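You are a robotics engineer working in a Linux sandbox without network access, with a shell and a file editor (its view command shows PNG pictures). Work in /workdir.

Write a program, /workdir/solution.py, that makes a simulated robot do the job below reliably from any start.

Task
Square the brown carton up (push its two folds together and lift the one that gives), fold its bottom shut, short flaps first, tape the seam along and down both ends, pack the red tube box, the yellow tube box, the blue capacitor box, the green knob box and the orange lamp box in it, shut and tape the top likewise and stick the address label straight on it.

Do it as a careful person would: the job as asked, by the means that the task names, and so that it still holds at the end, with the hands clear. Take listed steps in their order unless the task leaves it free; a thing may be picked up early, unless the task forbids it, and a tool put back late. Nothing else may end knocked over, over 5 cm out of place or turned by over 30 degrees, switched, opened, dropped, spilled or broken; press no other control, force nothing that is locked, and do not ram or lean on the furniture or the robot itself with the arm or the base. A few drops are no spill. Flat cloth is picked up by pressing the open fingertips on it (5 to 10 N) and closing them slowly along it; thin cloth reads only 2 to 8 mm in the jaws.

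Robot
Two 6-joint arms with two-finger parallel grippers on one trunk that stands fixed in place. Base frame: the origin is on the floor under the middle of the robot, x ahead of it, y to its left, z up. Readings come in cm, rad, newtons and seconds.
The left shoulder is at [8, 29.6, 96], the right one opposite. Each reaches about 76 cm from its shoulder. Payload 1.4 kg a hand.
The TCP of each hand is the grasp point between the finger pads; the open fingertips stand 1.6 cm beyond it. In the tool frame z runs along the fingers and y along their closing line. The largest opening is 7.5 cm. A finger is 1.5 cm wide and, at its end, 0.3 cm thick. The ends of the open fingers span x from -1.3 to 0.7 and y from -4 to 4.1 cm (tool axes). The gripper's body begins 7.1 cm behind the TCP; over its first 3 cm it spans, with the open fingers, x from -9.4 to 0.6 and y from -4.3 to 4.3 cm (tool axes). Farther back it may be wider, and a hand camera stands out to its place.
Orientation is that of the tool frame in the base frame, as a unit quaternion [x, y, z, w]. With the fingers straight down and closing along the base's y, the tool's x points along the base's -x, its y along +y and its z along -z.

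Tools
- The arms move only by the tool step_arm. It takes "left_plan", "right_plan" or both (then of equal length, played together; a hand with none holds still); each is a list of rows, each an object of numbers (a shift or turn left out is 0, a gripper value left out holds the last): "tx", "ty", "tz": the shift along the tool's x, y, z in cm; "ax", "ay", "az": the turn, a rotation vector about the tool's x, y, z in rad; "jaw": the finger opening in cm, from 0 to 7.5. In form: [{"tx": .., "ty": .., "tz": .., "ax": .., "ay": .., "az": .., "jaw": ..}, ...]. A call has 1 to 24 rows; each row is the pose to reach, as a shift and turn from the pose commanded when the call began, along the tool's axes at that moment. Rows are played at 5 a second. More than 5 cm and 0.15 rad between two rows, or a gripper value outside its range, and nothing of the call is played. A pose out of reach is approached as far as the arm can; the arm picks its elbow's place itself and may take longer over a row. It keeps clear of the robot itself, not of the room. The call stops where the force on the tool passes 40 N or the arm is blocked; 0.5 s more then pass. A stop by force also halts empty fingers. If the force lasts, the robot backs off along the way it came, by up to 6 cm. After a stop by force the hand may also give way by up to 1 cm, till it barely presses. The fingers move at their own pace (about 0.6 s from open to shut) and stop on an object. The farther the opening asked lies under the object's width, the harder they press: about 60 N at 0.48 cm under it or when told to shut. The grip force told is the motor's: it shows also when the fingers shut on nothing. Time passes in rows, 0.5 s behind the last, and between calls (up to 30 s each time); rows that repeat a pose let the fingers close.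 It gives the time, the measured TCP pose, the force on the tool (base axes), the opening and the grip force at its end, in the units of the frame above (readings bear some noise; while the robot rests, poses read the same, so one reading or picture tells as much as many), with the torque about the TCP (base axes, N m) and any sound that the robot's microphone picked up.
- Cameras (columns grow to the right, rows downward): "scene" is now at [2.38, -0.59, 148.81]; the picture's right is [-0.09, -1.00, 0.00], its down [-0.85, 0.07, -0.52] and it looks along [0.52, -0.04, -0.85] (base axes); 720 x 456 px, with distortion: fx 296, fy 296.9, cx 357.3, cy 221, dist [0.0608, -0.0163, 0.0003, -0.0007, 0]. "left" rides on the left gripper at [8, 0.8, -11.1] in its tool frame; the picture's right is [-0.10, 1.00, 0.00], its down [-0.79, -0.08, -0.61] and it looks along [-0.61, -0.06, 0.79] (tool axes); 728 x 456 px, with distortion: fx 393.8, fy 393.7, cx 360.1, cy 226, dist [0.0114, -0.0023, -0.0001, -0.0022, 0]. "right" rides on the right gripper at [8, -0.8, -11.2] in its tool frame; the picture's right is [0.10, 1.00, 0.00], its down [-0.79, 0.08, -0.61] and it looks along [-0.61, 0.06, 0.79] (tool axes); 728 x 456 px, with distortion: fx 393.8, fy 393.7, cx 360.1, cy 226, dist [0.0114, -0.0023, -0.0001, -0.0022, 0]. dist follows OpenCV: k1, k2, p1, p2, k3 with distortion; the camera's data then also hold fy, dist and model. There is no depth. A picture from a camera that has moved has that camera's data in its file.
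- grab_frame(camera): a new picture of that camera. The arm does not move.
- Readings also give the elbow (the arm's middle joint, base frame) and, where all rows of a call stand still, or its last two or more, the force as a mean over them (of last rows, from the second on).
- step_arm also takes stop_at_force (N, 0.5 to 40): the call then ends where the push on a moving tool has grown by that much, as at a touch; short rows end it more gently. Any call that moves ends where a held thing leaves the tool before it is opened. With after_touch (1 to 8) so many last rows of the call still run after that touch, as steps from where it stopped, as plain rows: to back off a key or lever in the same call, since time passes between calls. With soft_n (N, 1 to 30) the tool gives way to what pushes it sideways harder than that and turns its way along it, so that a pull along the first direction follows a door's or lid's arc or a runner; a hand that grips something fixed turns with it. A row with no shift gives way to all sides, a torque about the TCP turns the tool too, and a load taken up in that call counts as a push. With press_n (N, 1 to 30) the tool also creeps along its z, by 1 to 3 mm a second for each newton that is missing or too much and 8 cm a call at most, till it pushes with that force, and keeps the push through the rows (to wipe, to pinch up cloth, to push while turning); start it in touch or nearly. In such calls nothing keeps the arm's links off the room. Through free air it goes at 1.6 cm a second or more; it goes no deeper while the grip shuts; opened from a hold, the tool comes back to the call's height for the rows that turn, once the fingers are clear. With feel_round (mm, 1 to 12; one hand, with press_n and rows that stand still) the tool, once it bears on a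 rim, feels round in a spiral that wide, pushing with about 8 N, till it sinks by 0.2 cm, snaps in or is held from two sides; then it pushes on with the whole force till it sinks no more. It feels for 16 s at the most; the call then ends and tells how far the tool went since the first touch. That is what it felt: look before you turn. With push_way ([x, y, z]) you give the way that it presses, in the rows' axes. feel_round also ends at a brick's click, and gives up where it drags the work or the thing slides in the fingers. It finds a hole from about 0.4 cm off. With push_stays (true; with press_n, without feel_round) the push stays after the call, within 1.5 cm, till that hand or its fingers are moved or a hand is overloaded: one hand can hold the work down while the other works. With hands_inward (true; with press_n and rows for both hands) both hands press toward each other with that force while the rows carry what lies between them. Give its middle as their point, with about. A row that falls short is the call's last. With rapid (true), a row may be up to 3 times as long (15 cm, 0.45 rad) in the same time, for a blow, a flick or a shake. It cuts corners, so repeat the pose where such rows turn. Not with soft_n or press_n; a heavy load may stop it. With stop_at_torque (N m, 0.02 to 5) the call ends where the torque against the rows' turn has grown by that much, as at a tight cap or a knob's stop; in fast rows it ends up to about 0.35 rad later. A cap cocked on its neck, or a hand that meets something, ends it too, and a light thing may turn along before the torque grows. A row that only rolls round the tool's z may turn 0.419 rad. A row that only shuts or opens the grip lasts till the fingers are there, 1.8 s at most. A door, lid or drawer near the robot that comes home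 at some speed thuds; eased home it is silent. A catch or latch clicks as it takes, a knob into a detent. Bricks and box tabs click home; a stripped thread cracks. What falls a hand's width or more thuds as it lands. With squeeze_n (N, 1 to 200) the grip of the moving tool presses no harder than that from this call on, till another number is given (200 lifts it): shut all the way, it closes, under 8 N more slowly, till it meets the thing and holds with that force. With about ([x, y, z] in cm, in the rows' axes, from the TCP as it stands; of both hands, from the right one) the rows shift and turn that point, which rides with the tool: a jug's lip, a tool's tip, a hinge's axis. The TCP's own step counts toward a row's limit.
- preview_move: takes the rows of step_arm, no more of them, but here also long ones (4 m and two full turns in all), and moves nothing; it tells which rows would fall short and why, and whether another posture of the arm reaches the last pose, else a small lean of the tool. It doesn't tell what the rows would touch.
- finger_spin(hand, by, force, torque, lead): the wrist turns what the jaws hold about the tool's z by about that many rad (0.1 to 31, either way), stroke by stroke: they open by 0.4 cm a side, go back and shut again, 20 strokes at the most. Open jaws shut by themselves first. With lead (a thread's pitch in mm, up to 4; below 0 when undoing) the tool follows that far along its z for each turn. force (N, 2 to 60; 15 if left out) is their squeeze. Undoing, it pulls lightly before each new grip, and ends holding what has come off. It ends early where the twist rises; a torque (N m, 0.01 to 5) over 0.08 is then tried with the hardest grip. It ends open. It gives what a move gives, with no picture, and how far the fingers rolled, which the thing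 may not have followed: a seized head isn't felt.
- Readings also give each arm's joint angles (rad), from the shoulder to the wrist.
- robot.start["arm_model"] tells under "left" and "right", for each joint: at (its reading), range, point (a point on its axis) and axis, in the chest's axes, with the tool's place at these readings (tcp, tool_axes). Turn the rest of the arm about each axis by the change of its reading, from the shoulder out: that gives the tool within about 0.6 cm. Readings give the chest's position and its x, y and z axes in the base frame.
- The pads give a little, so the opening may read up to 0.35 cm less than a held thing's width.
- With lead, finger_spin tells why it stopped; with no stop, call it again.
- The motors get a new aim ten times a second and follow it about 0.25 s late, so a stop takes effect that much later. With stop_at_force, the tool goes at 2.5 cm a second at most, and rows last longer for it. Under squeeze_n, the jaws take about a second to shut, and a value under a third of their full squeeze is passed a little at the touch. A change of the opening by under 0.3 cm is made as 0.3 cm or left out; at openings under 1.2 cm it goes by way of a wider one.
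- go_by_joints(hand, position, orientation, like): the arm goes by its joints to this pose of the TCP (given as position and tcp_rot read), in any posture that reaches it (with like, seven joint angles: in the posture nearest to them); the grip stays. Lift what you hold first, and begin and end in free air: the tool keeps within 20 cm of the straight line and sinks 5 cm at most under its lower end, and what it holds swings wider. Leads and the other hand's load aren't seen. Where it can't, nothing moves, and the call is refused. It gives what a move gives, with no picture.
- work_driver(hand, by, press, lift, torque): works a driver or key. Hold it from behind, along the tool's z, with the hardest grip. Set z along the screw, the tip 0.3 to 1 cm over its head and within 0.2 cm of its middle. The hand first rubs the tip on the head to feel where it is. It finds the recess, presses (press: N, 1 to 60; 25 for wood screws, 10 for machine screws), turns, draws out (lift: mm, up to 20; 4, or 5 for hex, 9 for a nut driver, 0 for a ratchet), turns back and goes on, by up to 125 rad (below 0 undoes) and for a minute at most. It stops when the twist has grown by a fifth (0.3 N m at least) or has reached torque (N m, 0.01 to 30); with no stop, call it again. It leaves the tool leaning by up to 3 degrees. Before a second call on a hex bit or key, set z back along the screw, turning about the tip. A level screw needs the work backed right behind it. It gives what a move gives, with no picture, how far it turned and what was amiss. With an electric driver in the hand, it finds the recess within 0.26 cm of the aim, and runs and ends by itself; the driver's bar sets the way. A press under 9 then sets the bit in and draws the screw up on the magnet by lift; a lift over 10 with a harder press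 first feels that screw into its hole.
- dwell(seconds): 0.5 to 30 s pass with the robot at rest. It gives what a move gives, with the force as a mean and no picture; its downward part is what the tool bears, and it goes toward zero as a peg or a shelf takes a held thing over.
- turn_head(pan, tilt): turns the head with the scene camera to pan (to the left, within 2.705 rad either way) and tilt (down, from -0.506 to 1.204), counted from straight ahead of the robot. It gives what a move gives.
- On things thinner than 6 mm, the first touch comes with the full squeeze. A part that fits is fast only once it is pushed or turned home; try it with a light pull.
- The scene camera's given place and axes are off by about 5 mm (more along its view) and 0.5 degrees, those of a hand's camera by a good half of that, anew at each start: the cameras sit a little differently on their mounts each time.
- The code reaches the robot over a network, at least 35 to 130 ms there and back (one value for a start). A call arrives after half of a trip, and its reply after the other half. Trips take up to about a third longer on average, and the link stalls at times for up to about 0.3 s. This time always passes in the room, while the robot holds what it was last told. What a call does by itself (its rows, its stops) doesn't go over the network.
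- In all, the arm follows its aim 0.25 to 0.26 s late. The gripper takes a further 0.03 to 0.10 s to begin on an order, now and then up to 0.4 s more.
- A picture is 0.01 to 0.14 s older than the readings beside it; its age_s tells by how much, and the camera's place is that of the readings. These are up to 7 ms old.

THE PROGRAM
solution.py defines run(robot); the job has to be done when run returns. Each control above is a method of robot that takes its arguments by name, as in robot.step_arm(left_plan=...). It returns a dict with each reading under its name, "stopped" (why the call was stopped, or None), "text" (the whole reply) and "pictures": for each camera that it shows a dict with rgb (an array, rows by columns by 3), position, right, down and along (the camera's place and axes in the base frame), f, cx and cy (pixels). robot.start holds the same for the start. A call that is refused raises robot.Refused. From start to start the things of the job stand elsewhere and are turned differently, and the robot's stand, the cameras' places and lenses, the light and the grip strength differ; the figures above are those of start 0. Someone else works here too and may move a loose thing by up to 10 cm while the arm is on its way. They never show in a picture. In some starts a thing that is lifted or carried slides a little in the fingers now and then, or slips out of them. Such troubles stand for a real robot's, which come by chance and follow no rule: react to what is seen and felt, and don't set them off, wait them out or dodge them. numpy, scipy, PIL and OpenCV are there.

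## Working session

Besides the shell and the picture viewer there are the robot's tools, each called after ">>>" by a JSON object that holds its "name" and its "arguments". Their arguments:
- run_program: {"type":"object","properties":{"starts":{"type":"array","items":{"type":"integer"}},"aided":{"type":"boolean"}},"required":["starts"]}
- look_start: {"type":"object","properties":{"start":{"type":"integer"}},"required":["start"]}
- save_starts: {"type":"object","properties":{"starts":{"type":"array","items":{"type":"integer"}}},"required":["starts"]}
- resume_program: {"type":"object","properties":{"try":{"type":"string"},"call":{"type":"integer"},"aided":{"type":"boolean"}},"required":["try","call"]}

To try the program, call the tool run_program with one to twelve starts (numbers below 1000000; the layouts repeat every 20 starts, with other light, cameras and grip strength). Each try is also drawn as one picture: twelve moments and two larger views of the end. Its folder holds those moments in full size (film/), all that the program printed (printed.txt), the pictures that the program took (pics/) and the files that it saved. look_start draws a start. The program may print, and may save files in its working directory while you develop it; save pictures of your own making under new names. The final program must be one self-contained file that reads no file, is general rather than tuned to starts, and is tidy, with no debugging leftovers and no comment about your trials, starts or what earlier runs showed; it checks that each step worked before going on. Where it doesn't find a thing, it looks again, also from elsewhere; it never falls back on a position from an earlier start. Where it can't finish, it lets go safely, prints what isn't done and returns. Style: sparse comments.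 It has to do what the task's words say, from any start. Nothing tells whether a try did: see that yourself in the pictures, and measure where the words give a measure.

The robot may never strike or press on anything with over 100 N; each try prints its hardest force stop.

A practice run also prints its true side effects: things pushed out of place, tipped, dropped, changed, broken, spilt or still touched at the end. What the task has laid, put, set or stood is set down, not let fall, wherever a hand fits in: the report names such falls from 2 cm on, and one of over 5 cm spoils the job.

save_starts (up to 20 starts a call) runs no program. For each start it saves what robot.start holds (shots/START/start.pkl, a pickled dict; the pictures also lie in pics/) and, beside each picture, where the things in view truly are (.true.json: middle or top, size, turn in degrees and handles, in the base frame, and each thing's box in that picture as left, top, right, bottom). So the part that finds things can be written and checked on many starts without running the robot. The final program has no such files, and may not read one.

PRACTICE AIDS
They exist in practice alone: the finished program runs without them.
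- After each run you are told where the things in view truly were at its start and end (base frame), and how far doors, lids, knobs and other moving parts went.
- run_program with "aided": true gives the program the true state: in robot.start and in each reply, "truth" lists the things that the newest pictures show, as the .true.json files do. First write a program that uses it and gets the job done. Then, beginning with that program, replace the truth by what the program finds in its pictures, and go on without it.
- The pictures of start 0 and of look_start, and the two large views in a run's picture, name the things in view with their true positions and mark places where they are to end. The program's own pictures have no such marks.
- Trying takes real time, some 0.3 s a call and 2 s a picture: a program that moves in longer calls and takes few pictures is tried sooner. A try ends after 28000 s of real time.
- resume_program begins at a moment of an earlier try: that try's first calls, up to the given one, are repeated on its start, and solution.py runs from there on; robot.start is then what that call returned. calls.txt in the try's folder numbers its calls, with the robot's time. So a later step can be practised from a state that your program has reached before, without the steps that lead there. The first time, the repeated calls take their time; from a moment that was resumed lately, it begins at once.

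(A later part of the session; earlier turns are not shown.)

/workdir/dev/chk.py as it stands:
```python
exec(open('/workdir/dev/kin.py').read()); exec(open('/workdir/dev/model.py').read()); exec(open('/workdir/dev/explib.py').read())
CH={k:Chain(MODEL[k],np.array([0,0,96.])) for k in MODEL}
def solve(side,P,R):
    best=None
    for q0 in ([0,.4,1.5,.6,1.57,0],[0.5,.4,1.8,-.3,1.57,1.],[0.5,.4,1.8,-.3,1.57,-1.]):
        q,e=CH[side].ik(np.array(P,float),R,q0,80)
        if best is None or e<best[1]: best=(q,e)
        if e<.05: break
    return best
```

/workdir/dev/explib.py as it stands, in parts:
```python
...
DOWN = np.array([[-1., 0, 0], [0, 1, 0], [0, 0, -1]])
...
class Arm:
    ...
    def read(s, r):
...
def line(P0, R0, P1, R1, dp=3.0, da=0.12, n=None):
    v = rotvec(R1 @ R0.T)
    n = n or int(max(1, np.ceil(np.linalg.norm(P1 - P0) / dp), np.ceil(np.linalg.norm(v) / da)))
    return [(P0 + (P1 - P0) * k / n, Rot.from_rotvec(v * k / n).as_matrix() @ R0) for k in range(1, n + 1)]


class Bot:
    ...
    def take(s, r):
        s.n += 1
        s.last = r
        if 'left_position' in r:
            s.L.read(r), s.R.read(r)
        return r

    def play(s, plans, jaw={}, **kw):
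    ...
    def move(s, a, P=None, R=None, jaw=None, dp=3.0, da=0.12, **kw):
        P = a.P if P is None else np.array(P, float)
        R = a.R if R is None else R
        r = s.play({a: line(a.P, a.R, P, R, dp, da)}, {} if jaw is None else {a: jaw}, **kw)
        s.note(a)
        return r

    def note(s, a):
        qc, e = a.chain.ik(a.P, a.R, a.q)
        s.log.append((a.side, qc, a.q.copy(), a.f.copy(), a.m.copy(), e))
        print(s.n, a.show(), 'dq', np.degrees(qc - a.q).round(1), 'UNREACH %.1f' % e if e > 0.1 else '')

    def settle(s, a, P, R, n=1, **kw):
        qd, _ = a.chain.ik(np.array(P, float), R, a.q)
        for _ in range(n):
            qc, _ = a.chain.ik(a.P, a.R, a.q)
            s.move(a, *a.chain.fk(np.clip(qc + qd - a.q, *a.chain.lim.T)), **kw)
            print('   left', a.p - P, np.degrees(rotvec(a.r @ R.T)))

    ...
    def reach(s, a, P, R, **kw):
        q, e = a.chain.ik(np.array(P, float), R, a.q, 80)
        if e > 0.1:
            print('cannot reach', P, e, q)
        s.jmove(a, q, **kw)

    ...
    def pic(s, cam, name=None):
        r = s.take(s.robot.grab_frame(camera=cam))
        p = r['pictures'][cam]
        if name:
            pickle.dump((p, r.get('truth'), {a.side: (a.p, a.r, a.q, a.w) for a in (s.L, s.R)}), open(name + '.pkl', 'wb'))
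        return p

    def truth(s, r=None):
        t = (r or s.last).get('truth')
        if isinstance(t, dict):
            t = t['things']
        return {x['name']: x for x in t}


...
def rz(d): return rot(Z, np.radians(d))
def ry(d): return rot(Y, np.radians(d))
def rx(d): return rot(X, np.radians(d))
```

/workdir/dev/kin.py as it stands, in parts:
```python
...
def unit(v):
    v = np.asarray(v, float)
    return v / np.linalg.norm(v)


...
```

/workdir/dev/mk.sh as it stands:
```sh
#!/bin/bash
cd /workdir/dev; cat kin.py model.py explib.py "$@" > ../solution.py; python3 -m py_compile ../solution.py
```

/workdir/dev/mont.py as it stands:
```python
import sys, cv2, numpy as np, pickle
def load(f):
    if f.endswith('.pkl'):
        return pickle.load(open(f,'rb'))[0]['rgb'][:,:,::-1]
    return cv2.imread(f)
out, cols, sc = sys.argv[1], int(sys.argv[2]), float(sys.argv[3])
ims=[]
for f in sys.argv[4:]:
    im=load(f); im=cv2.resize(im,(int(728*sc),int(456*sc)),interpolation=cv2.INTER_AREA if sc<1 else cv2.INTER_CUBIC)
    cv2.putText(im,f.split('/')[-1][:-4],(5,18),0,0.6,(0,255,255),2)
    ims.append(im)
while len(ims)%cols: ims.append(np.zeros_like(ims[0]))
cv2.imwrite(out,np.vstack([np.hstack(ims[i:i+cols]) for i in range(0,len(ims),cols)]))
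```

>>> {"name": "run_program", "arguments": {"starts": [0], "aided": true}}

```text
start 0: the program ran to its end; ended at 62 s after 29 calls; force stops 0; side effects: order gun is still touched; picture: runs/005_start0/film.png
truly, at the start (base frame, cm): brown carton middle [46.7, -2.5, 74.2], turned -66.0 degrees; red tube box middle [38.9, 17.9, 76.0], turned -174.0 degrees; brown carton inside top [42.7, -4.2, 82.8], turned -66.0 degrees; yellow tube box middle [38.3, 37.1, 76.0], turned 0.0 degrees; blue capacitor box middle [66.4, 3.7, 75.5], turned -73.0 degrees; green knob box middle [52.2, 28.8, 75.6], turned -81.0 degrees; orange lamp box middle [32.9, -35.0, 75.5], turned -4.0 degrees; address label middle [66.3, 22.7, 81.5], turned -113.0 degrees; brown carton left wall middle [45.3, 0.8, 74.9], turned to 2.0 degrees (shut 90.0, open 0.0); brown carton left bottom flap middle [37.1, -2.9, 74.9], turned to 0.0 degrees (shut 90.0, open 0.0); brown carton left top flap middle [53.6, 4.4, 74.9], turned to 0.0 degrees (shut 90.0, open 0.0); red tape gun middle [53.4, -43.3, 76.9], turned 10.0 degrees; brown carton right bottom flap middle [46.7, -24.8, 74.5], turned to -0.0 degrees (shut 90.0, open 0.0); brown carton back bottom flap middle [45.0, -21.8, 75.2], turned to 0.0 degrees (shut 90.0, open 0.0); brown carton front bottom flap middle [38.1, -6.2, 74.2], turned to 0.0 degrees (shut 90.0, open 0.0); brown carton front top flap middle [55.3, 1.3, 74.2], turned to 0.0 degrees (shut 90.0, open 0.0)
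truly, at the end (base frame, cm): brown carton middle [46.7, -2.5, 74.2], turned -66.0 degrees; red tube box middle [38.9, 17.9, 76.0], turned -174.0 degrees; brown carton inside top [42.7, -4.2, 82.8], turned -66.0 degrees; yellow tube box middle [38.3, 37.1, 76.0], turned 0.0 degrees; blue capacitor box middle [66.4, 3.7, 75.5], turned -73.0 degrees; green knob box middle [52.2, 28.8, 75.6], turned -81.0 degrees; orange lamp box middle [32.9, -35.0, 75.5], turned -4.0 degrees; address label middle [66.3, 22.7, 81.5], turned -113.0 degrees; red tape gun middle [42.2, -2.8, 83.1], turned 89.0 degrees; brown carton front bottom flap middle [38.1, -6.2, 74.2], turned to 0.0 degrees (shut 90.0, open 0.0); brown carton left bottom flap middle [37.1, -2.9, 74.9], turned to 0.0 degrees (shut 90.0, open 0.0); brown carton left wall middle [45.3, 0.8, 74.9], turned to 2.0 degrees (shut 90.0, open 0.0); brown carton back bottom flap middle [45.0, -21.8, 75.2], turned to 0.0 degrees (shut 90.0, open 0.0); brown carton back wall middle [53.6, -18.0, 75.2], turned to 178.0 degrees (shut 90.0, open 0.0); brown carton front top flap middle [55.3, 1.3, 74.2], turned to 0.0 degrees (shut 90.0, open 0.0); brown carton left top flap middle [53.6, 4.4, 74.9], turned to 0.0 degrees (shut 90.0, open 0.0)
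truly, parts that move: brown carton left wall turns from 90 (shut) to 0 (open) degrees: 2 at the start, 2 to 2 on the way, 2 at the end; brown carton left bottom flap turns from 90 (shut) to 0 (open) degrees: 0 at the start, 0 to 0 on the way, 0 at the end; brown carton left top flap turns from 90 (shut) to 0 (open) degrees: 0 at the start, 0 to 0 on the way, 0 at the end; brown carton right bottom flap turns from 90 (shut) to 0 (open) degrees: -0 at the start, -0 to -0 on the way, -0 at the end; brown carton back bottom flap turns from 90 (shut) to 0 (open) degrees: 0 at the start, 0 to 0 on the way, 0 at the end; brown carton front bottom flap turns from 90 (shut) to 0 (open) degrees: 0 at the start, 0 to 0 on the way, 0 at the end; brown carton front top flap turns from 90 (shut) to 0 (open) degrees: 0 at the start, 0 to 0 on the way, 0 at the end; brown carton back wall turns from 90 (shut) to 0 (open) degrees: 178 at the start, 178 to 178 on the way, 178 at the end
R p[ 46.51 -46.36  76.47] err[-0.94 -0.28  0.17] rerr[ 0.35  1.77 -0.6 ] f[-2.8  0.9  1.4] w5.98 gf0.0 q[-0.42  0.71  1.76  0.33  1.34 -0.54] dq [ 0.8  0.5  0.  -2.4 -0.3  0.3] 
17 R p[ 47.81 -46.18  76.71] err[-0.63 -0.46  0.22] rerr[-0.37  1.13 -0.34] f[-5.3  1.5  0.8] w5.98 gf0.1 q[-0.41  0.71  1.76  0.28  1.34 -0.54] dq [ 0.6  0.5  0.  -1.5 -0.5  0.6] 
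   left [ 0.36 -0.1   0.11] [-0.69 -0.7   0.29]
18 R p[ 47.96 -46.1   76.75] err[-0.48 -0.38  0.26] rerr[-0.03  0.8  -0.15] f[-5.7  1.2  3.1] w2.2 gf60.3 q[-0.41  0.71  1.76  0.28  1.33 -0.54] dq [ 0.6  0.5  0.  -1.3 -0.2  0.6] 
19 R p[ 46.31 -45.46  84.91] err[-2.13  0.26 -3.58] rerr[ 1.56  5.66 -0.27] f[-0.7 -0.6 -8.5] w2.17 gf59.4 q[-0.4   0.56  1.62  0.65  1.34 -0.54] dq [ 0.5 -3.  -2.7 -0.2 -0.7  0.5] 
20 L p[33.12 14.37 93.02] err[0.12 0.37 1.02] rerr[-0.46 -0.69 -1.03] f[1.  1.  2.9] w7.5 gf0.1 q[0.46 0.31 1.67 1.16 1.57 0.44] dq [ 0.5  1.2  0.9 -1.3 -0.   1.6] 
21 R p[43.39 -9.13 87.32] err[-0.61 -1.13 -0.68] rerr[-3.48  0.85 -1.56] f[-7.5 -4.3 -5.2] w2.17 gf59.6 q[ 0.47  0.58  1.49  0.9   1.24 -1.04] dq [-0.2  0.1 -1.4 -0.6 -3.1 -1.3] 
{'name': 'red tape gun', 'centre': [41.8, -2.9, 86.8], 'size': [30.7, 12.5, 5.8], 'yaw': 88.0, 'tilt': 5, 'foot_top_z': [82.4, 91.2], 'handles': [[43.3, -12.3, 87.7]]}
23 R p[42.03 -9.71 84.26] err[-1.97 -1.71 -3.74] rerr[-5.02  7.97 -0.47] f[ 6.7  3.4 -5.9] w2.17 gf59.8 q[ 0.62  0.27  2.33 -0.17  1.6  -1.13] dq [ 0.5 -2.7  0.  -6.6  0.4 -0.4] 
{'name': 'red tape gun', 'centre': [40.7, -3.6, 82.9], 'size': [30.7, 12.5, 5.8], 'yaw': 88.0, 'tilt': 38, 'foot_top_z': [75.2, 90.7], 'handles': [[41.8, -12.8, 85.0]]}
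25 R p[42.72  0.42 85.76] err[-1.28 -1.58 -2.24] rerr[-4.08  3.46  2.04] f[-4.2 -5.7 -2.4] w2.17 gf59.6 q[ 0.83  0.44  2.06 -0.13  1.73 -1.04] dq [ 0.7 -0.  -2.4 -2.6  1.9  2. ] 
{'name': 'red tape gun', 'centre': [41.0, 6.5, 84.4], 'size': [30.7, 12.5, 5.8], 'yaw': 91.0, 'tilt': 42, 'foot_top_z': [76.7, 92.1], 'handles': [[42.4, -2.7, 86.4]]}
27 R p[42.17 -9.86 84.43] err[-1.83 -1.86 -3.57] rerr[-5.81  6.62 -1.55] f[ 5.5  4.7 -5.9] w2.17 gf59.5 q[ 0.63  0.27  2.33 -0.18  1.63 -1.13] dq [-0.  -2.7 -0.3 -5.9 -1.6 -0.6] 
28 R p[43.06 -8.84 84.66] err[-0.94 -0.83 -3.34] rerr[-5.07  7.14  0.65] f[1.8 0.2 0.9] w2.17 gf60.0 q[ 0.71  0.54  2.61 -1.17  1.81 -1.39] dq [ 0.5  0.1 -0.4 -8.5  1.3 -0.4] 
{'name': 'red tape gun', 'centre': [42.2, -2.8, 83.0], 'size': [30.7, 12.5, 5.8], 'yaw': 89.0, 'tilt': 69, 'foot_top_z': [74.7, 91.3], 'handles': [[42.6, -12.0, 85.5]]}
```

```bash
cd /workdir; D=$(ls -d runs/* | tail -1); python3 dev/mont.py tmp/b.png 2 1 $D/b?.pkl; cat > dev/vis.py <<'EOF'
exec(open('/workdir/dev/chk.py').read())
import cv2, glob
def proj(p,P):
    P=np.atleast_2d(P)-p['position']
    c=np.stack([P@p['right'],P@p['down'],P@p['along']],1)
    K=np.array([[p['f'],0,p['cx']],[0,p['fy'],p['cy']],[0,0,1]])
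    return cv2.projectPoints(c,np.zeros(3),np.zeros(3),K,np.array(p['dist'],float))[0][:,0]
def ray(p,u,v):
    K=np.array([[p['f'],0,p['cx']],[0,p['fy'],p['cy']],[0,0,1]])
    x,y=cv2.undistortPoints(np.array([[[u,v]]],float),K,p['dist'])[0,0]
    return p['right']*x+p['down']*y+p['along']
def hit(p,u,v,z):
    d=ray(p,u,v); return p['position']+d*(z-p['position'][2])/d[2]
def ortho(p,O,A,B,ra,rb,s=20,grid=True,gain=1.0):
    a=np.arange(ra[0],ra[1],1/s); b=np.arange(rb[1],rb[0],-1/s)
    G=np.array(O)+a[None,:,None]*np.array(A)+b[:,None,None]*np.array(B)
    uv=proj(p,G.reshape(-1,3)).reshape(len(b),len(a),2).astype(np.float32)
    im=cv2.remap(np.ascontiguousarray(p['rgb'][:,:,::-1]),uv[...,0],uv[...,1],cv2.INTER_CUBIC)
    im=(255*(im/255.)**(1/gain)).astype(np.uint8)
    if grid:
        for x in range(int(np.ceil(ra[0]/2)*2),int(ra[1]),2):
            for y in range(int(np.ceil(rb[0]/2)*2),int(rb[1]),2):
                cv2.circle(im,(int((x-ra[0])*s),int((rb[1]-y)*s)),3 if x%10==0 and y%10==0 else 1,(0,0,255) if x==0 and y==0 else (255,255,0),-1)
    return im
def lastrun(): return sorted(glob.glob('/workdir/runs/*'))[-1]
def ld(n,d=None): return pickle.load(open(f'{d or lastrun()}/{n}.pkl','rb'))
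EOF
python3 - <<'EOF'
exec(open('/workdir/dev/vis.py').read())
ims=[]
for i in range(4):
    p,t,a=ld('h%d'%i); P,R=a['right'][:2]
    v=R.T@unit(p['position']-P); print(v)
    if abs(v[1])>abs(v[0]): ims.append(ortho(p,P,R[:,2],R[:,0],(-30,5),(-14,14),20,gain=1.8))
    else: ims.append(ortho(p,P-R[:,0]*0,R[:,2],R[:,1],(-30,5),(-14,14),20,gain=1.8))
cv2.imwrite('/workdir/tmp/a.png',np.vstack([np.hstack(ims[:2]),np.hstack(ims[2:])]))
EOF
```

```text
[ 0.55  0.74 -0.39]
[ 0.06  0.92 -0.39]
[-0.93  0.06 -0.37]
[-0.7  -0.6  -0.38]
```

View /workdir/tmp/a.png

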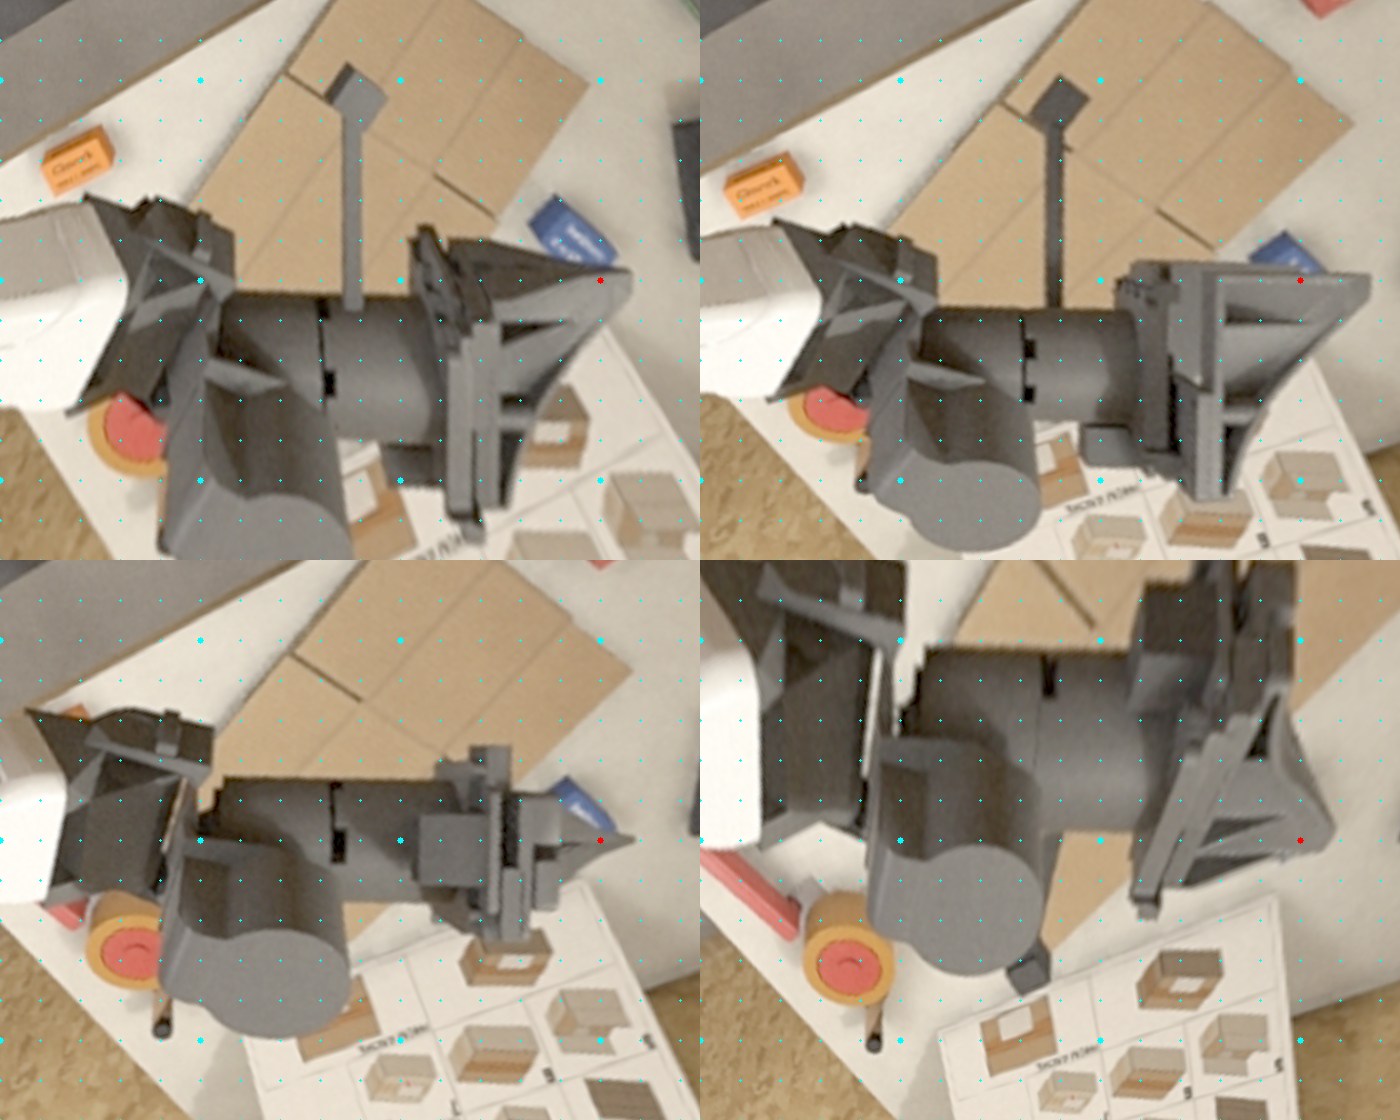

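View /workdir/tmp/b.png

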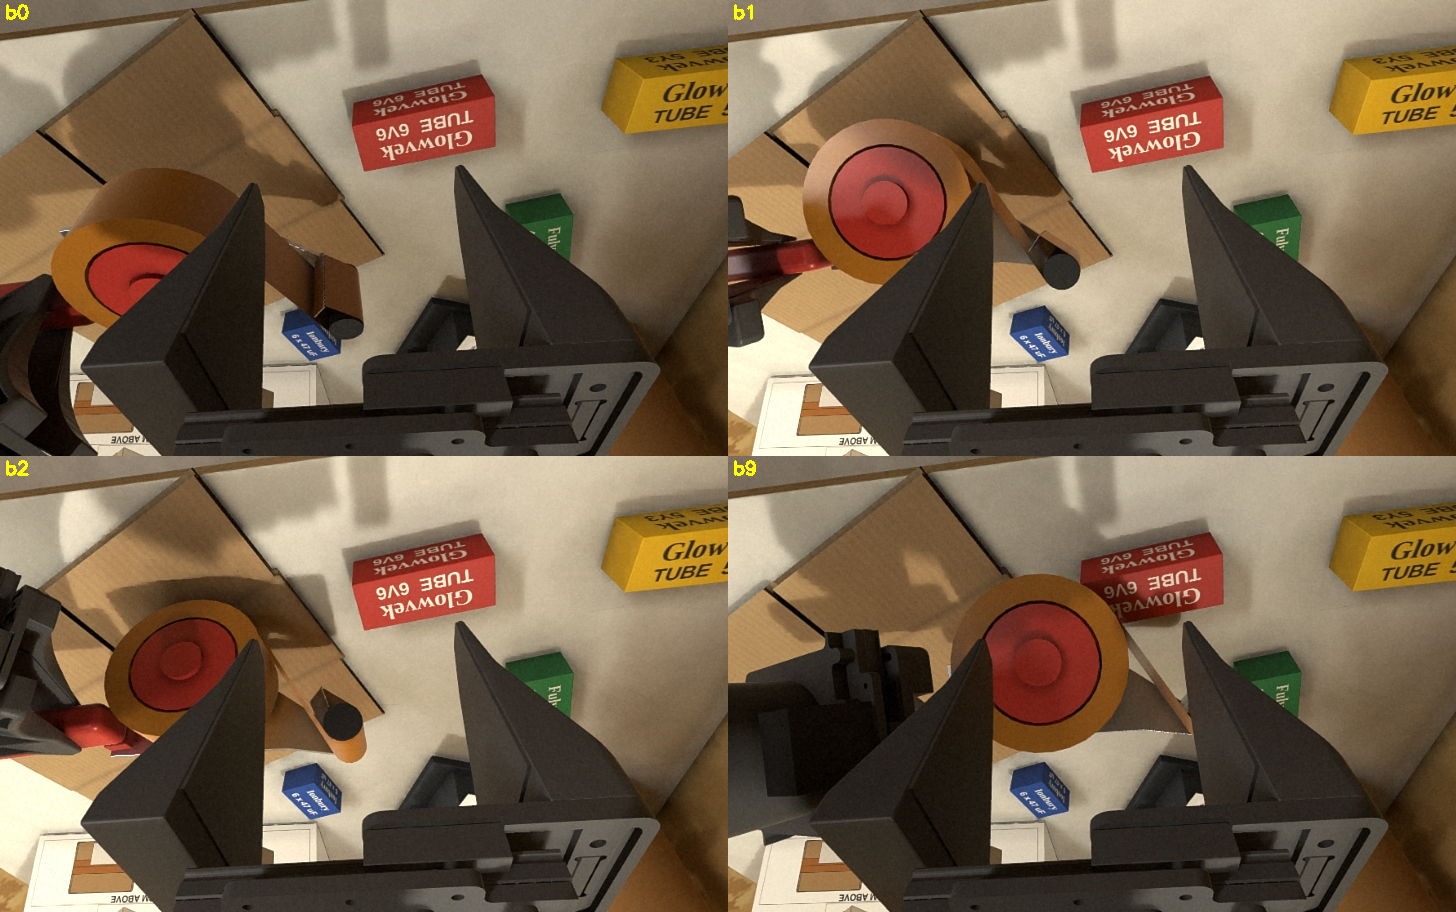

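```bash
cd /workdir; python3 - <<'EOF'
exec(open('/workdir/dev/vis.py').read())
ims=[]
G=rz(10)@ry(-25)@DOWN
for n in ('b1','b2'):
    p,t,a=ld(n); P,R=a['right'][:2]
    g={x['name']:x for x in t}['red tape gun']
    Rg=R@G.T@rz(10)
    c=np.array(g['centre']); h=np.array(g['handles'][0])
    print(Rg.T@(h-c), Rg.T@(P-c))
    ims.append(ortho(p,c+Rg[:,2]*2.5,Rg[:,0],Rg[:,1],(-8,20),(-9,9),26,gain=1.5))
d='/workdir/runs/003_start0'
for n in ('g1','g5'):
    p,t,a=ld(n,d)
    ims.append(ortho(p,[53.4,-43.3,79.4],rz(10)[:,0],rz(10)[:,1],(-8,20),(-9,9),26,gain=1.5))
p,t,a=ld('b1'); z=cv2.resize(p['rgb'][200:310,270:390,::-1],None,fx=4,fy=4,interpolation=cv2.INTER_CUBIC)
p,t,a=ld('b2'); z2=cv2.resize(p['rgb'][210:320,270:390,::-1],None,fx=4,fy=4,interpolation=cv2.INTER_CUBIC)
p,t,a=ld('b0'); z3=cv2.resize(p['rgb'][235:345,270:394,::-1],None,fx=4,fy=4,interpolation=cv2.INTER_CUBIC)
zz=(255*(np.hstack([z,z2,z3])/255.)**0.6).astype(np.uint8)
cv2.imwrite('/workdir/tmp/a.png',np.vstack([np.hstack(ims[:2]),np.hstack(ims[2:]),zz]))
EOF
```

```text
[-9.35 -1.67  0.35] [-6.2  -1.56 -0.16]
[-9.39 -1.65  0.41] [-6.18 -1.33 -0.28]
```

View /workdir/tmp/a.png

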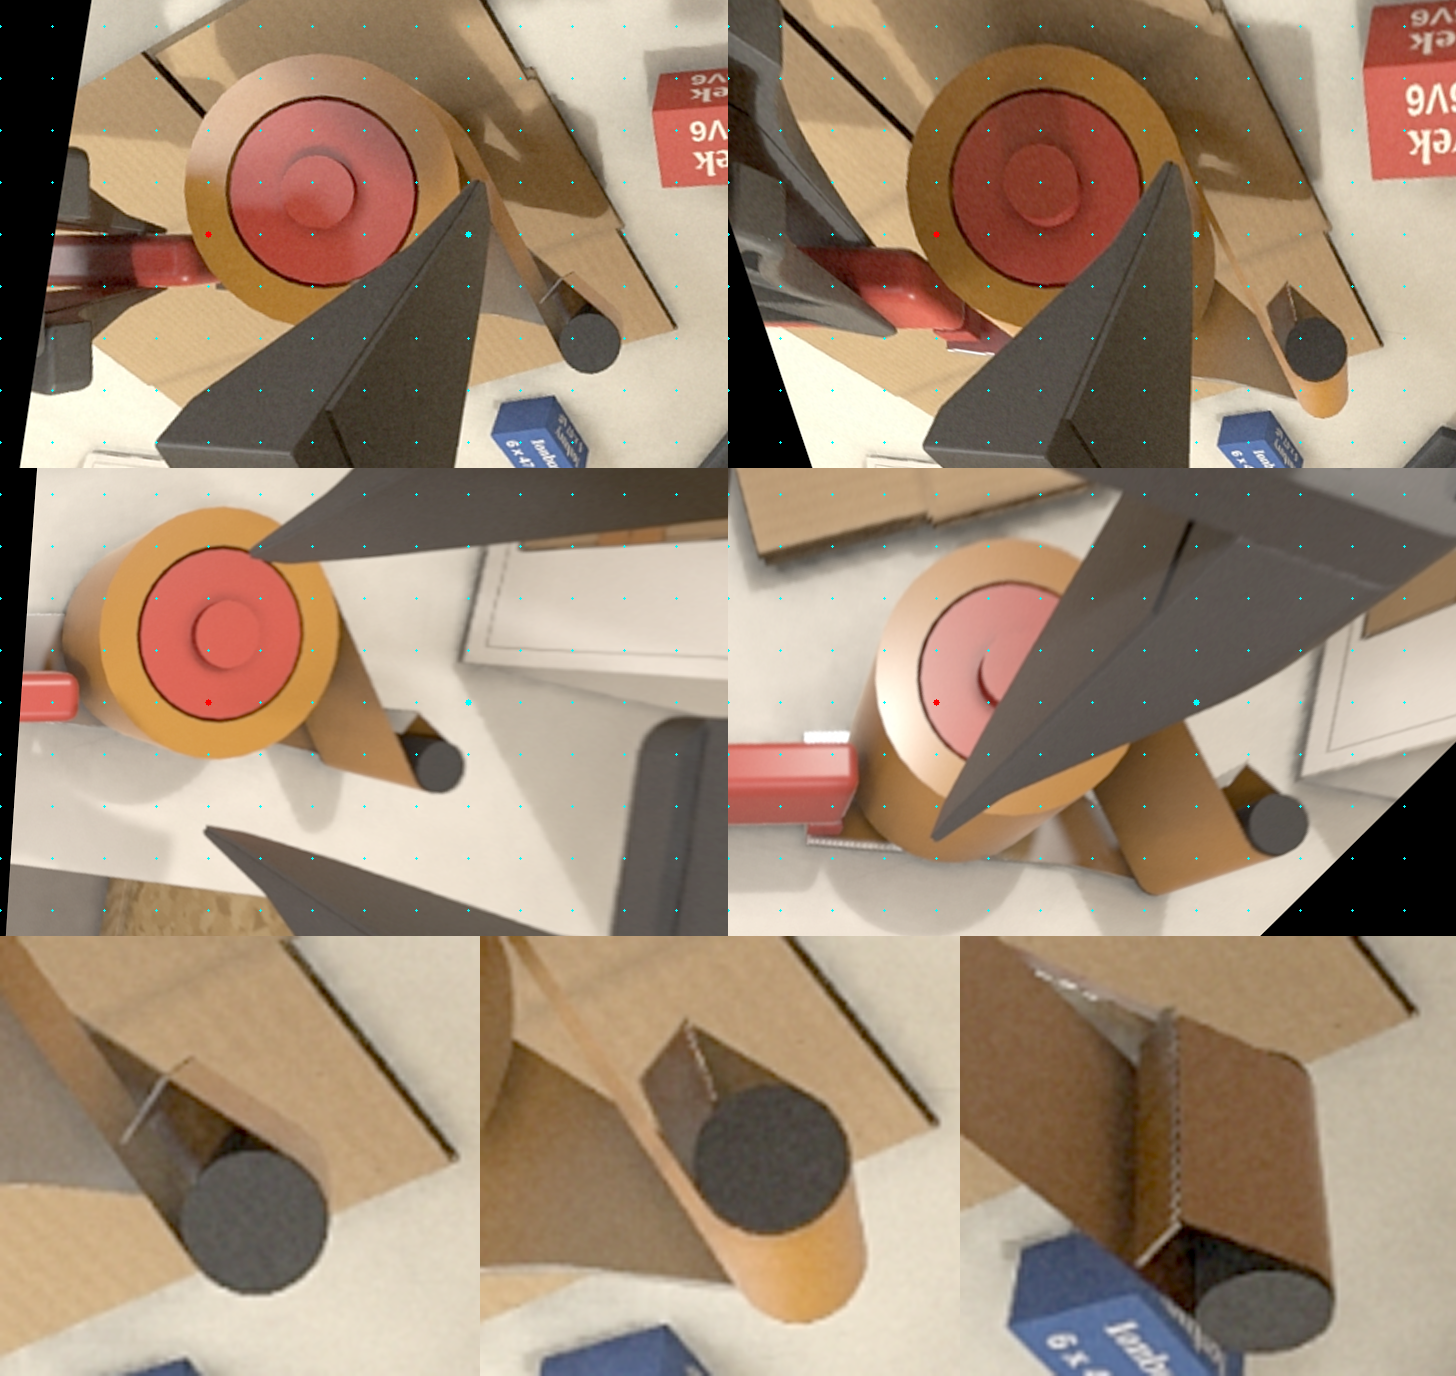

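```bash
cd /workdir/dev
cat >> explib.py <<'EOF'


def angles(b):
    t = b.truth()
    c = t.get('brown carton')
    s = ' '.join('%s=%d' % (''.join(w[0] for w in n.split()[2:]), x['now']) for n, x in sorted(t.items()) if 'now' in x)
    print('   CARTON', c and (c['centre'], c['yaw'], c['tilt']), s)


def tip(P, R):
    return np.array(P, float) - 1.6 * R[:, 2], R
EOF
cat > e4.py <<'EOF'
def run(robot):
    b = Bot(robot)
    L, R = b.L, b.R
    A, B = np.array([43., 6.3, 74.3]), np.array([43., -17.7, 74.3])
    C = B + [0, -17, 0.6]
    RL, RR = rx(-20) @ DOWN, rx(20) @ DOWN
    b.reach(L, *tip(A + [0, 1.8, 4], RL), jaw={L: 0})
    b.reach(R, *tip(C + [0, -1.8, 4], RR), jaw={R: 0})
    for a, P, Q in ((L, A + [0, 1.8, 0], RL), (R, C + [0, -1.8, -0.6], RR)):
        b.settle(a, *tip(P + [0, 0, 4], Q))
        b.move(a, a.P - [0, 0, 5.2], dp=1)
    b.pic('scene', 'a0'); b.pic('left', 'a1'); b.pic('right', 'a2')
    b.play({L: line(L.P, L.R, L.P + [0, -2.8, 0.3], L.R, 0.5), R: line(R.P, R.R, R.P + [0, 2.8, 0.9], R.R, 0.5)})
    b.note(L); b.note(R)
    b.pic('scene', 'a3'); angles(b)
    L0, R0 = L.P + 1.6 * L.R[:, 2], R.P + 1.6 * R.R[:, 2]
    last = 2
    for i, t1 in enumerate((15, 35, 60, 90, 110)):
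        pl, pr = [], []
        for t in np.linspace(last, t1, 9)[1:]:
            f = min(1, t / 50)
            pl.append(tip(L0, rx(-20 - 25 * t / 90) @ DOWN))
            pr.append(tip(R0 + 16.5 * np.array([0, 1 - np.cos(np.radians(t)), np.sin(np.radians(t))]), rx(20 + 35 * f) @ DOWN))
        b.play({L: pl, R: pr})
        b.note(L); b.note(R)
        last = t1
        b.pic('scene', 'b%d' % i); angles(b)
    b.move(R, R.P + [0, -14, 0])
    b.pic('scene', 'b5'); angles(b)
    b.take(robot.dwell(seconds=10))
    b.pic('scene'); angles(b)
EOF
./mk.sh e4.py
```

```text
(no output)
```

>>> {"name": "run_program", "arguments": {"starts": [14], "aided": true}}

```text
start 14: the program crashed; ended at 26 s after 20 calls; force stops 1, the hardest at 115 N; side effects: order carton right is still touched; order carton left is still touched; picture: runs/006_start14/film.png
truly, at the start (base frame, cm): brown carton middle [44.0, -5.7, 74.2], turned -90.0 degrees; red tube box middle [32.7, 13.3, 76.0], turned -71.0 degrees; brown carton inside top [39.5, -5.7, 82.8], turned -90.0 degrees; yellow tube box middle [33.9, 22.8, 76.0], turned -108.0 degrees; blue capacitor box middle [54.8, 12.5, 75.5], turned -1.0 degrees; green knob box middle [48.7, 29.9, 75.6], turned -57.0 degrees; orange lamp box middle [33.5, -41.7, 75.5], turned -170.0 degrees; address label middle [63.5, 15.8, 81.5], turned -90.0 degrees; brown carton front bottom flap middle [34.6, -5.7, 74.2], turned to 0.0 degrees (shut 90.0, open 0.0); brown carton left bottom flap middle [35.0, -2.2, 74.9], turned to 0.0 degrees (shut 90.0, open 0.0); brown carton back bottom flap middle [34.6, -22.7, 75.2], turned to 0.0 degrees (shut 90.0, open 0.0); brown carton left wall middle [44.0, -2.2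, 74.9], turned to 2.0 degrees (shut 90.0, open 0.0); brown carton back wall middle [44.0, -22.7, 75.2], turned to 178.0 degrees (shut 90.0, open 0.0); brown carton front top flap middle [53.4, -5.7, 74.2], turned to 0.0 degrees (shut 90.0, open 0.0); brown carton left top flap middle [53.0, -2.2, 74.9], turned to 0.0 degrees (shut 90.0, open 0.0); brown carton back top flap middle [53.4, -22.7, 75.2], turned to 0.0 degrees (shut 90.0, open 0.0)
truly, at the end (base frame, cm): brown carton middle [44.7, -3.4, 80.2], turned -87.0 degrees; red tube box middle [32.7, 13.3, 76.0], turned -71.0 degrees; brown carton inside top [40.0, 0.7, 87.7], turned -87.0 degrees; yellow tube box middle [33.9, 22.8, 76.0], turned -108.0 degrees; blue capacitor box middle [54.8, 12.5, 75.5], turned -1.0 degrees; green knob box middle [48.7, 29.9, 75.6], turned -57.0 degrees; orange lamp box middle [33.5, -41.7, 75.5], turned -170.0 degrees; address label middle [63.5, 15.8, 81.5], turned -90.0 degrees; brown carton right wall middle [45.6, -20.6, 91.3], turned to 6.1 degrees (shut 90.0, open 0.0); brown carton back wall middle [45.4, -16.9, 90.6], turned to 173.9 degrees (shut 90.0, open 0.0); brown carton left wall middle [44.5, 0.3, 79.5], turned to 6.1 degrees (shut 90.0, open 0.0); brown carton right bottom flap middle [36.6, -21.1, 91.3], turned to -0.1 degrees (shut 90.0, open 0.0); brown carton right top flap middle [54.6, -20.1, 91.4], turned to 0.4 degrees (shut 90.0, open 0.0); brown carton back bottom flap middle [36.0, -17.4, 90.6], turned to 0.1 degrees (shut 90.0, open 0.0); brown carton left top flap middle [53.5, 0.8, 79.5], turned to 0.0 degrees (shut 90.0, open 0.0); brown carton left bottom flap middle [35.5, -0.1, 79.5], turned to -0.2 degrees (shut 90.0, open 0.0)
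truly, parts that move: brown carton front bottom flap turns from 90 (shut) to 0 (open) degrees: 0 at the start, 0 to 0 on the way, 0 at the end; brown carton left bottom flap turns from 90 (shut) to 0 (open) degrees: 0 at the start, -0.2 to 0 on the way, -0.2 at the end; brown carton back bottom flap turns from 90 (shut) to 0 (open) degrees: 0 at the start, 0 to 0.1 on the way, 0.1 at the end; brown carton left wall turns from 90 (shut) to 0 (open) degrees: 2 at the start, 2 to 6.1 on the way, 6.1 at the end; brown carton back wall turns from 90 (shut) to 0 (open) degrees: 178 at the start, 173.9 to 178 on the way, 173.9 at the end; brown carton front top flap turns from 90 (shut) to 0 (open) degrees: 0 at the start, 0 to 0 on the way, -0 at the end; brown carton left top flap turns from 90 (shut) to 0 (open) degrees: 0 at the start, 0 to 0 on the way, 0 at the end; brown carton back top flap turns from 90 (shut) to 0 (open) degrees: 0 at the start, 0 to 0.1 on the way, 0.1 at the end
 0.92 1.45 0.61 1.25 0.43] dq [ 0.7  1.5  1.  -3.6 -3.8  0.7] 
12 R p[ 43.63 -35.74  78.32] err[ 0.05 -1.67 -0.83] rerr[-5.09 -0.28  0.16] f[-4.7 -0.6 -0.1] w0.0 gf39.4 q[-0.3   0.9   1.4   0.98  1.15 -0.33] dq [ 0.4  0.2 -0.6  2.2 -4.8 -0.1] 
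   CARTON ([44.0, -6.1, 74.9], -90.0, 4) bw=178 fbf=0 lbf=0 ltf=0 lw=2 rbf=0 rw=2
14 L p[43.93  6.73 75.57] err[0.54 1.44 1.05] rerr[3.23 0.72 1.82] f[4.1 3.1 6.5] w0.0 gf34.1 q[0.36 0.92 1.49 0.55 1.14 0.43] dq [ 1.1  1.2  1.7 -4.6 -2.8 -0.1] 
14 R p[ 43.89 -35.21  82.6 ] err[ 0.31 -3.26 -1.51] rerr[-8.61 -1.71  0.54] f[-4.1 -3.5  0.7] w0.0 gf39.0 q[-0.34  0.9   1.28  1.18  0.98 -0.43] dq [ 1.5  0.7 -0.3  4.1 -7.9  0.1] 
   CARTON ([44.1, -5.9, 76.2], -90.0, 10) bw=178 fbf=0 lbf=0 ltf=0 lw=2 rbf=0 rw=2
16 L p[43.97  6.93 75.46] err[0.58 1.48 1.05] rerr[2.59 1.12 2.28] f[3.3 5.8 7.3] w0.0 gf34.1 q[0.31 0.92 1.56 0.45 1.01 0.42] dq [ 1.5  1.5  1.1 -4.3 -2.1 -0.3] 
16 R p[ 44.48 -33.94  86.25] err[ 0.9  -7.06 -2.46] rerr[-13.94  -5.5    0.12] f[  6.1 -20.    2.7] w0.0 gf39.3 q[-0.34  0.84  1.25  1.26  0.88 -0.47] dq [  5.4   0.3   2.3   4.4 -12.8   3.1] 
   CARTON ([44.3, -5.6, 77.3], -89.0, 15) bw=178 fbf=0 ftf=0 lbf=0 ltf=0 lw=2 rbf=0 rw=2
STOPPED stopped in row 8 (right hand): the force on the tool passed its limit at 115 N (the readings are from after the stop); the commanded pose is now the measured one
18 L p[44.28  8.15 75.42] err[0. 0. 0.] rerr[0. 0. 0.] f[0.3 2.2 0.7] w0.0 gf34.4 q[0.26 0.92 1.6  0.4  0.93 0.41] dq [ 0.   0.1 -0.1  0.1 -0.  -0.1] 
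18 R p[ 45.17 -24.74  90.22] err[0. 0. 0.] rerr[0. 0. 0.] f[-4.3  1.4  1.4] w0.0 gf0.3 q[-0.17  0.71  1.39  1.12  0.72 -0.24] dq [-0.   0.  -0.1 -0.  -0.1  0.1] 
   CARTON ([44.7, -3.4, 80.2], -87.0, 30) bbf=0 btf=0 bw=173 lbf=0 ltf=0 lw=6 rbf=0 rw=6
Traceback (most recent call last):
  File "solution.py", line 248, in run
    b.play({L: pl, R: pr})
    ~~~~~~^^^^^^^^^^^^^^^^
  File "solution.py", line 139, in play
    r = s.take(s.robot.step_arm(**args, **kw))
               ~~~~~~~~~~~~~~~~^^^^^^^^^^^^^^
Refused: row 1 steps farther than a row can; nothing moved
```

```bash
cd /workdir; D=$(ls -d runs/* | tail -1); cut -c1-130 $D/printed.txt; python3 dev/mont.py tmp/a.png 3 0.66 $D/a[123].pkl $D/b?.pkl
```

```text
1 L p[42.41  9.63 80.05] err[-0.59  0.98  0.25] rerr[ 1.7   0.34 -0.06] f[-7.   3.2  0.6] w0.0 gf34.7 q[0.35 0.78 1.52 0.74 1.27 0
2 R p[ 42.24 -36.9   80.86] err[-0.76  0.15  0.46] rerr[-1.11  1.29 -0.7 ] f[-8.3  3.6  1.6] w0.0 gf40.2 q[-0.29  0.79  1.46  1.01
3 L p[43.01  8.76 79.81] err[-0.39  0.88  0.29] rerr[ 1.21 -0.26 -0.43] f[-7.7  3.   1.3] w0.0 gf34.2 q[0.36 0.8  1.49 0.72 1.25 0
   left [0.01 0.11 0.01] [-0.04 -0.19 -0.43]
4 L p[43.81  8.35 75.6 ] err[0.41 0.47 1.28] rerr[ 0.63 -1.03 -0.17] f[-2.8  2.8  6. ] w0.0 gf35.0 q[0.36 0.9  1.49 0.6  1.24 0.38
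5 R p[ 42.83 -36.97  79.79] err[-0.73  0.22  0.49] rerr[-0.82  0.99 -0.04] f[-7.7  3.7  0.7] w0.0 gf39.8 q[-0.3   0.83  1.44  0.98
   left [-0.17  0.08 -0.01] [0.04 0.21 0.15]
6 R p[ 43.83 -37.32  75.5 ] err[ 0.27 -0.13  1.4 ] rerr[-0.81 -0.63 -0.1 ] f[-4.   0.6  5.4] w0.0 gf39.8 q[-0.3   0.92  1.45  0.86
10 L p[43.87  6.56 75.59] err[0.47 1.48 0.97] rerr[ 1.33 -1.03  0.41] f[-8.1  7.3  3.7] w0.0 gf34.7 q[0.4  0.92 1.45 0.61 1.26 0.4
10 R p[ 43.91 -36.79  75.57] err[ 0.35 -2.4   0.57] rerr[-2.9  -0.97 -0.18] f[ 7.  -9.3  5. ] w0.0 gf39.2 q[-0.28  0.9   1.48  0.8
   CARTON ([44.0, -6.1, 74.2], -90.0, 0) bw=178 fbf=0 lbf=0 ltf=0 lw=2 rbf=0 rw=2
12 L p[43.88  6.57 75.61] err[0.49 1.42 1.02] rerr[ 3.88 -0.82  0.53] f[1.8 3.1 5.1] w0.0 gf34.7 q[0.4  0.92 1.45 0.61 1.25 0.43] 
12 R p[ 43.63 -35.74  78.32] err[ 0.05 -1.67 -0.83] rerr[-5.09 -0.28  0.16] f[-4.7 -0.6 -0.1] w0.0 gf39.4 q[-0.3   0.9   1.4   0.9
   CARTON ([44.0, -6.1, 74.9], -90.0, 4) bw=178 fbf=0 lbf=0 ltf=0 lw=2 rbf=0 rw=2
14 L p[43.93  6.73 75.57] err[0.54 1.44 1.05] rerr[3.23 0.72 1.82] f[4.1 3.1 6.5] w0.0 gf34.1 q[0.36 0.92 1.49 0.55 1.14 0.43] dq 
14 R p[ 43.89 -35.21  82.6 ] err[ 0.31 -3.26 -1.51] rerr[-8.61 -1.71  0.54] f[-4.1 -3.5  0.7] w0.0 gf39.0 q[-0.34  0.9   1.28  1.1
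   CARTON ([44.1, -5.9, 76.2], -90.0, 10) bw=178 fbf=0 lbf=0 ltf=0 lw=2 rbf=0 rw=2
16 L p[43.97  6.93 75.46] err[0.58 1.48 1.05] rerr[2.59 1.12 2.28] f[3.3 5.8 7.3] w0.0 gf34.1 q[0.31 0.92 1.56 0.45 1.01 0.42] dq 
16 R p[ 44.48 -33.94  86.25] err[ 0.9  -7.06 -2.46] rerr[-13.94  -5.5    0.12] f[  6.1 -20.    2.7] w0.0 gf39.3 q[-0.34  0.84  1.2
   CARTON ([44.3, -5.6, 77.3], -89.0, 15) bw=178 fbf=0 ftf=0 lbf=0 ltf=0 lw=2 rbf=0 rw=2
STOPPED stopped in row 8 (right hand): the force on the tool passed its limit at 115 N (the readings are from after the stop); the
18 L p[44.28  8.15 75.42] err[0. 0. 0.] rerr[0. 0. 0.] f[0.3 2.2 0.7] w0.0 gf34.4 q[0.26 0.92 1.6  0.4  0.93 0.41] dq [ 0.   0.1 -
18 R p[ 45.17 -24.74  90.22] err[0. 0. 0.] rerr[0. 0. 0.] f[-4.3  1.4  1.4] w0.0 gf0.3 q[-0.17  0.71  1.39  1.12  0.72 -0.24] dq [
   CARTON ([44.7, -3.4, 80.2], -87.0, 30) bbf=0 btf=0 bw=173 lbf=0 ltf=0 lw=6 rbf=0 rw=6
Traceback (most recent call last):
  File "solution.py", line 248, in run
    b.play({L: pl, R: pr})
    ~~~~~~^^^^^^^^^^^^^^^^
  File "solution.py", line 139, in play
    r = s.take(s.robot.step_arm(**args, **kw))
               ~~~~~~~~~~~~~~~~^^^^^^^^^^^^^^
Refused: row 1 steps farther than a row can; nothing moved
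```

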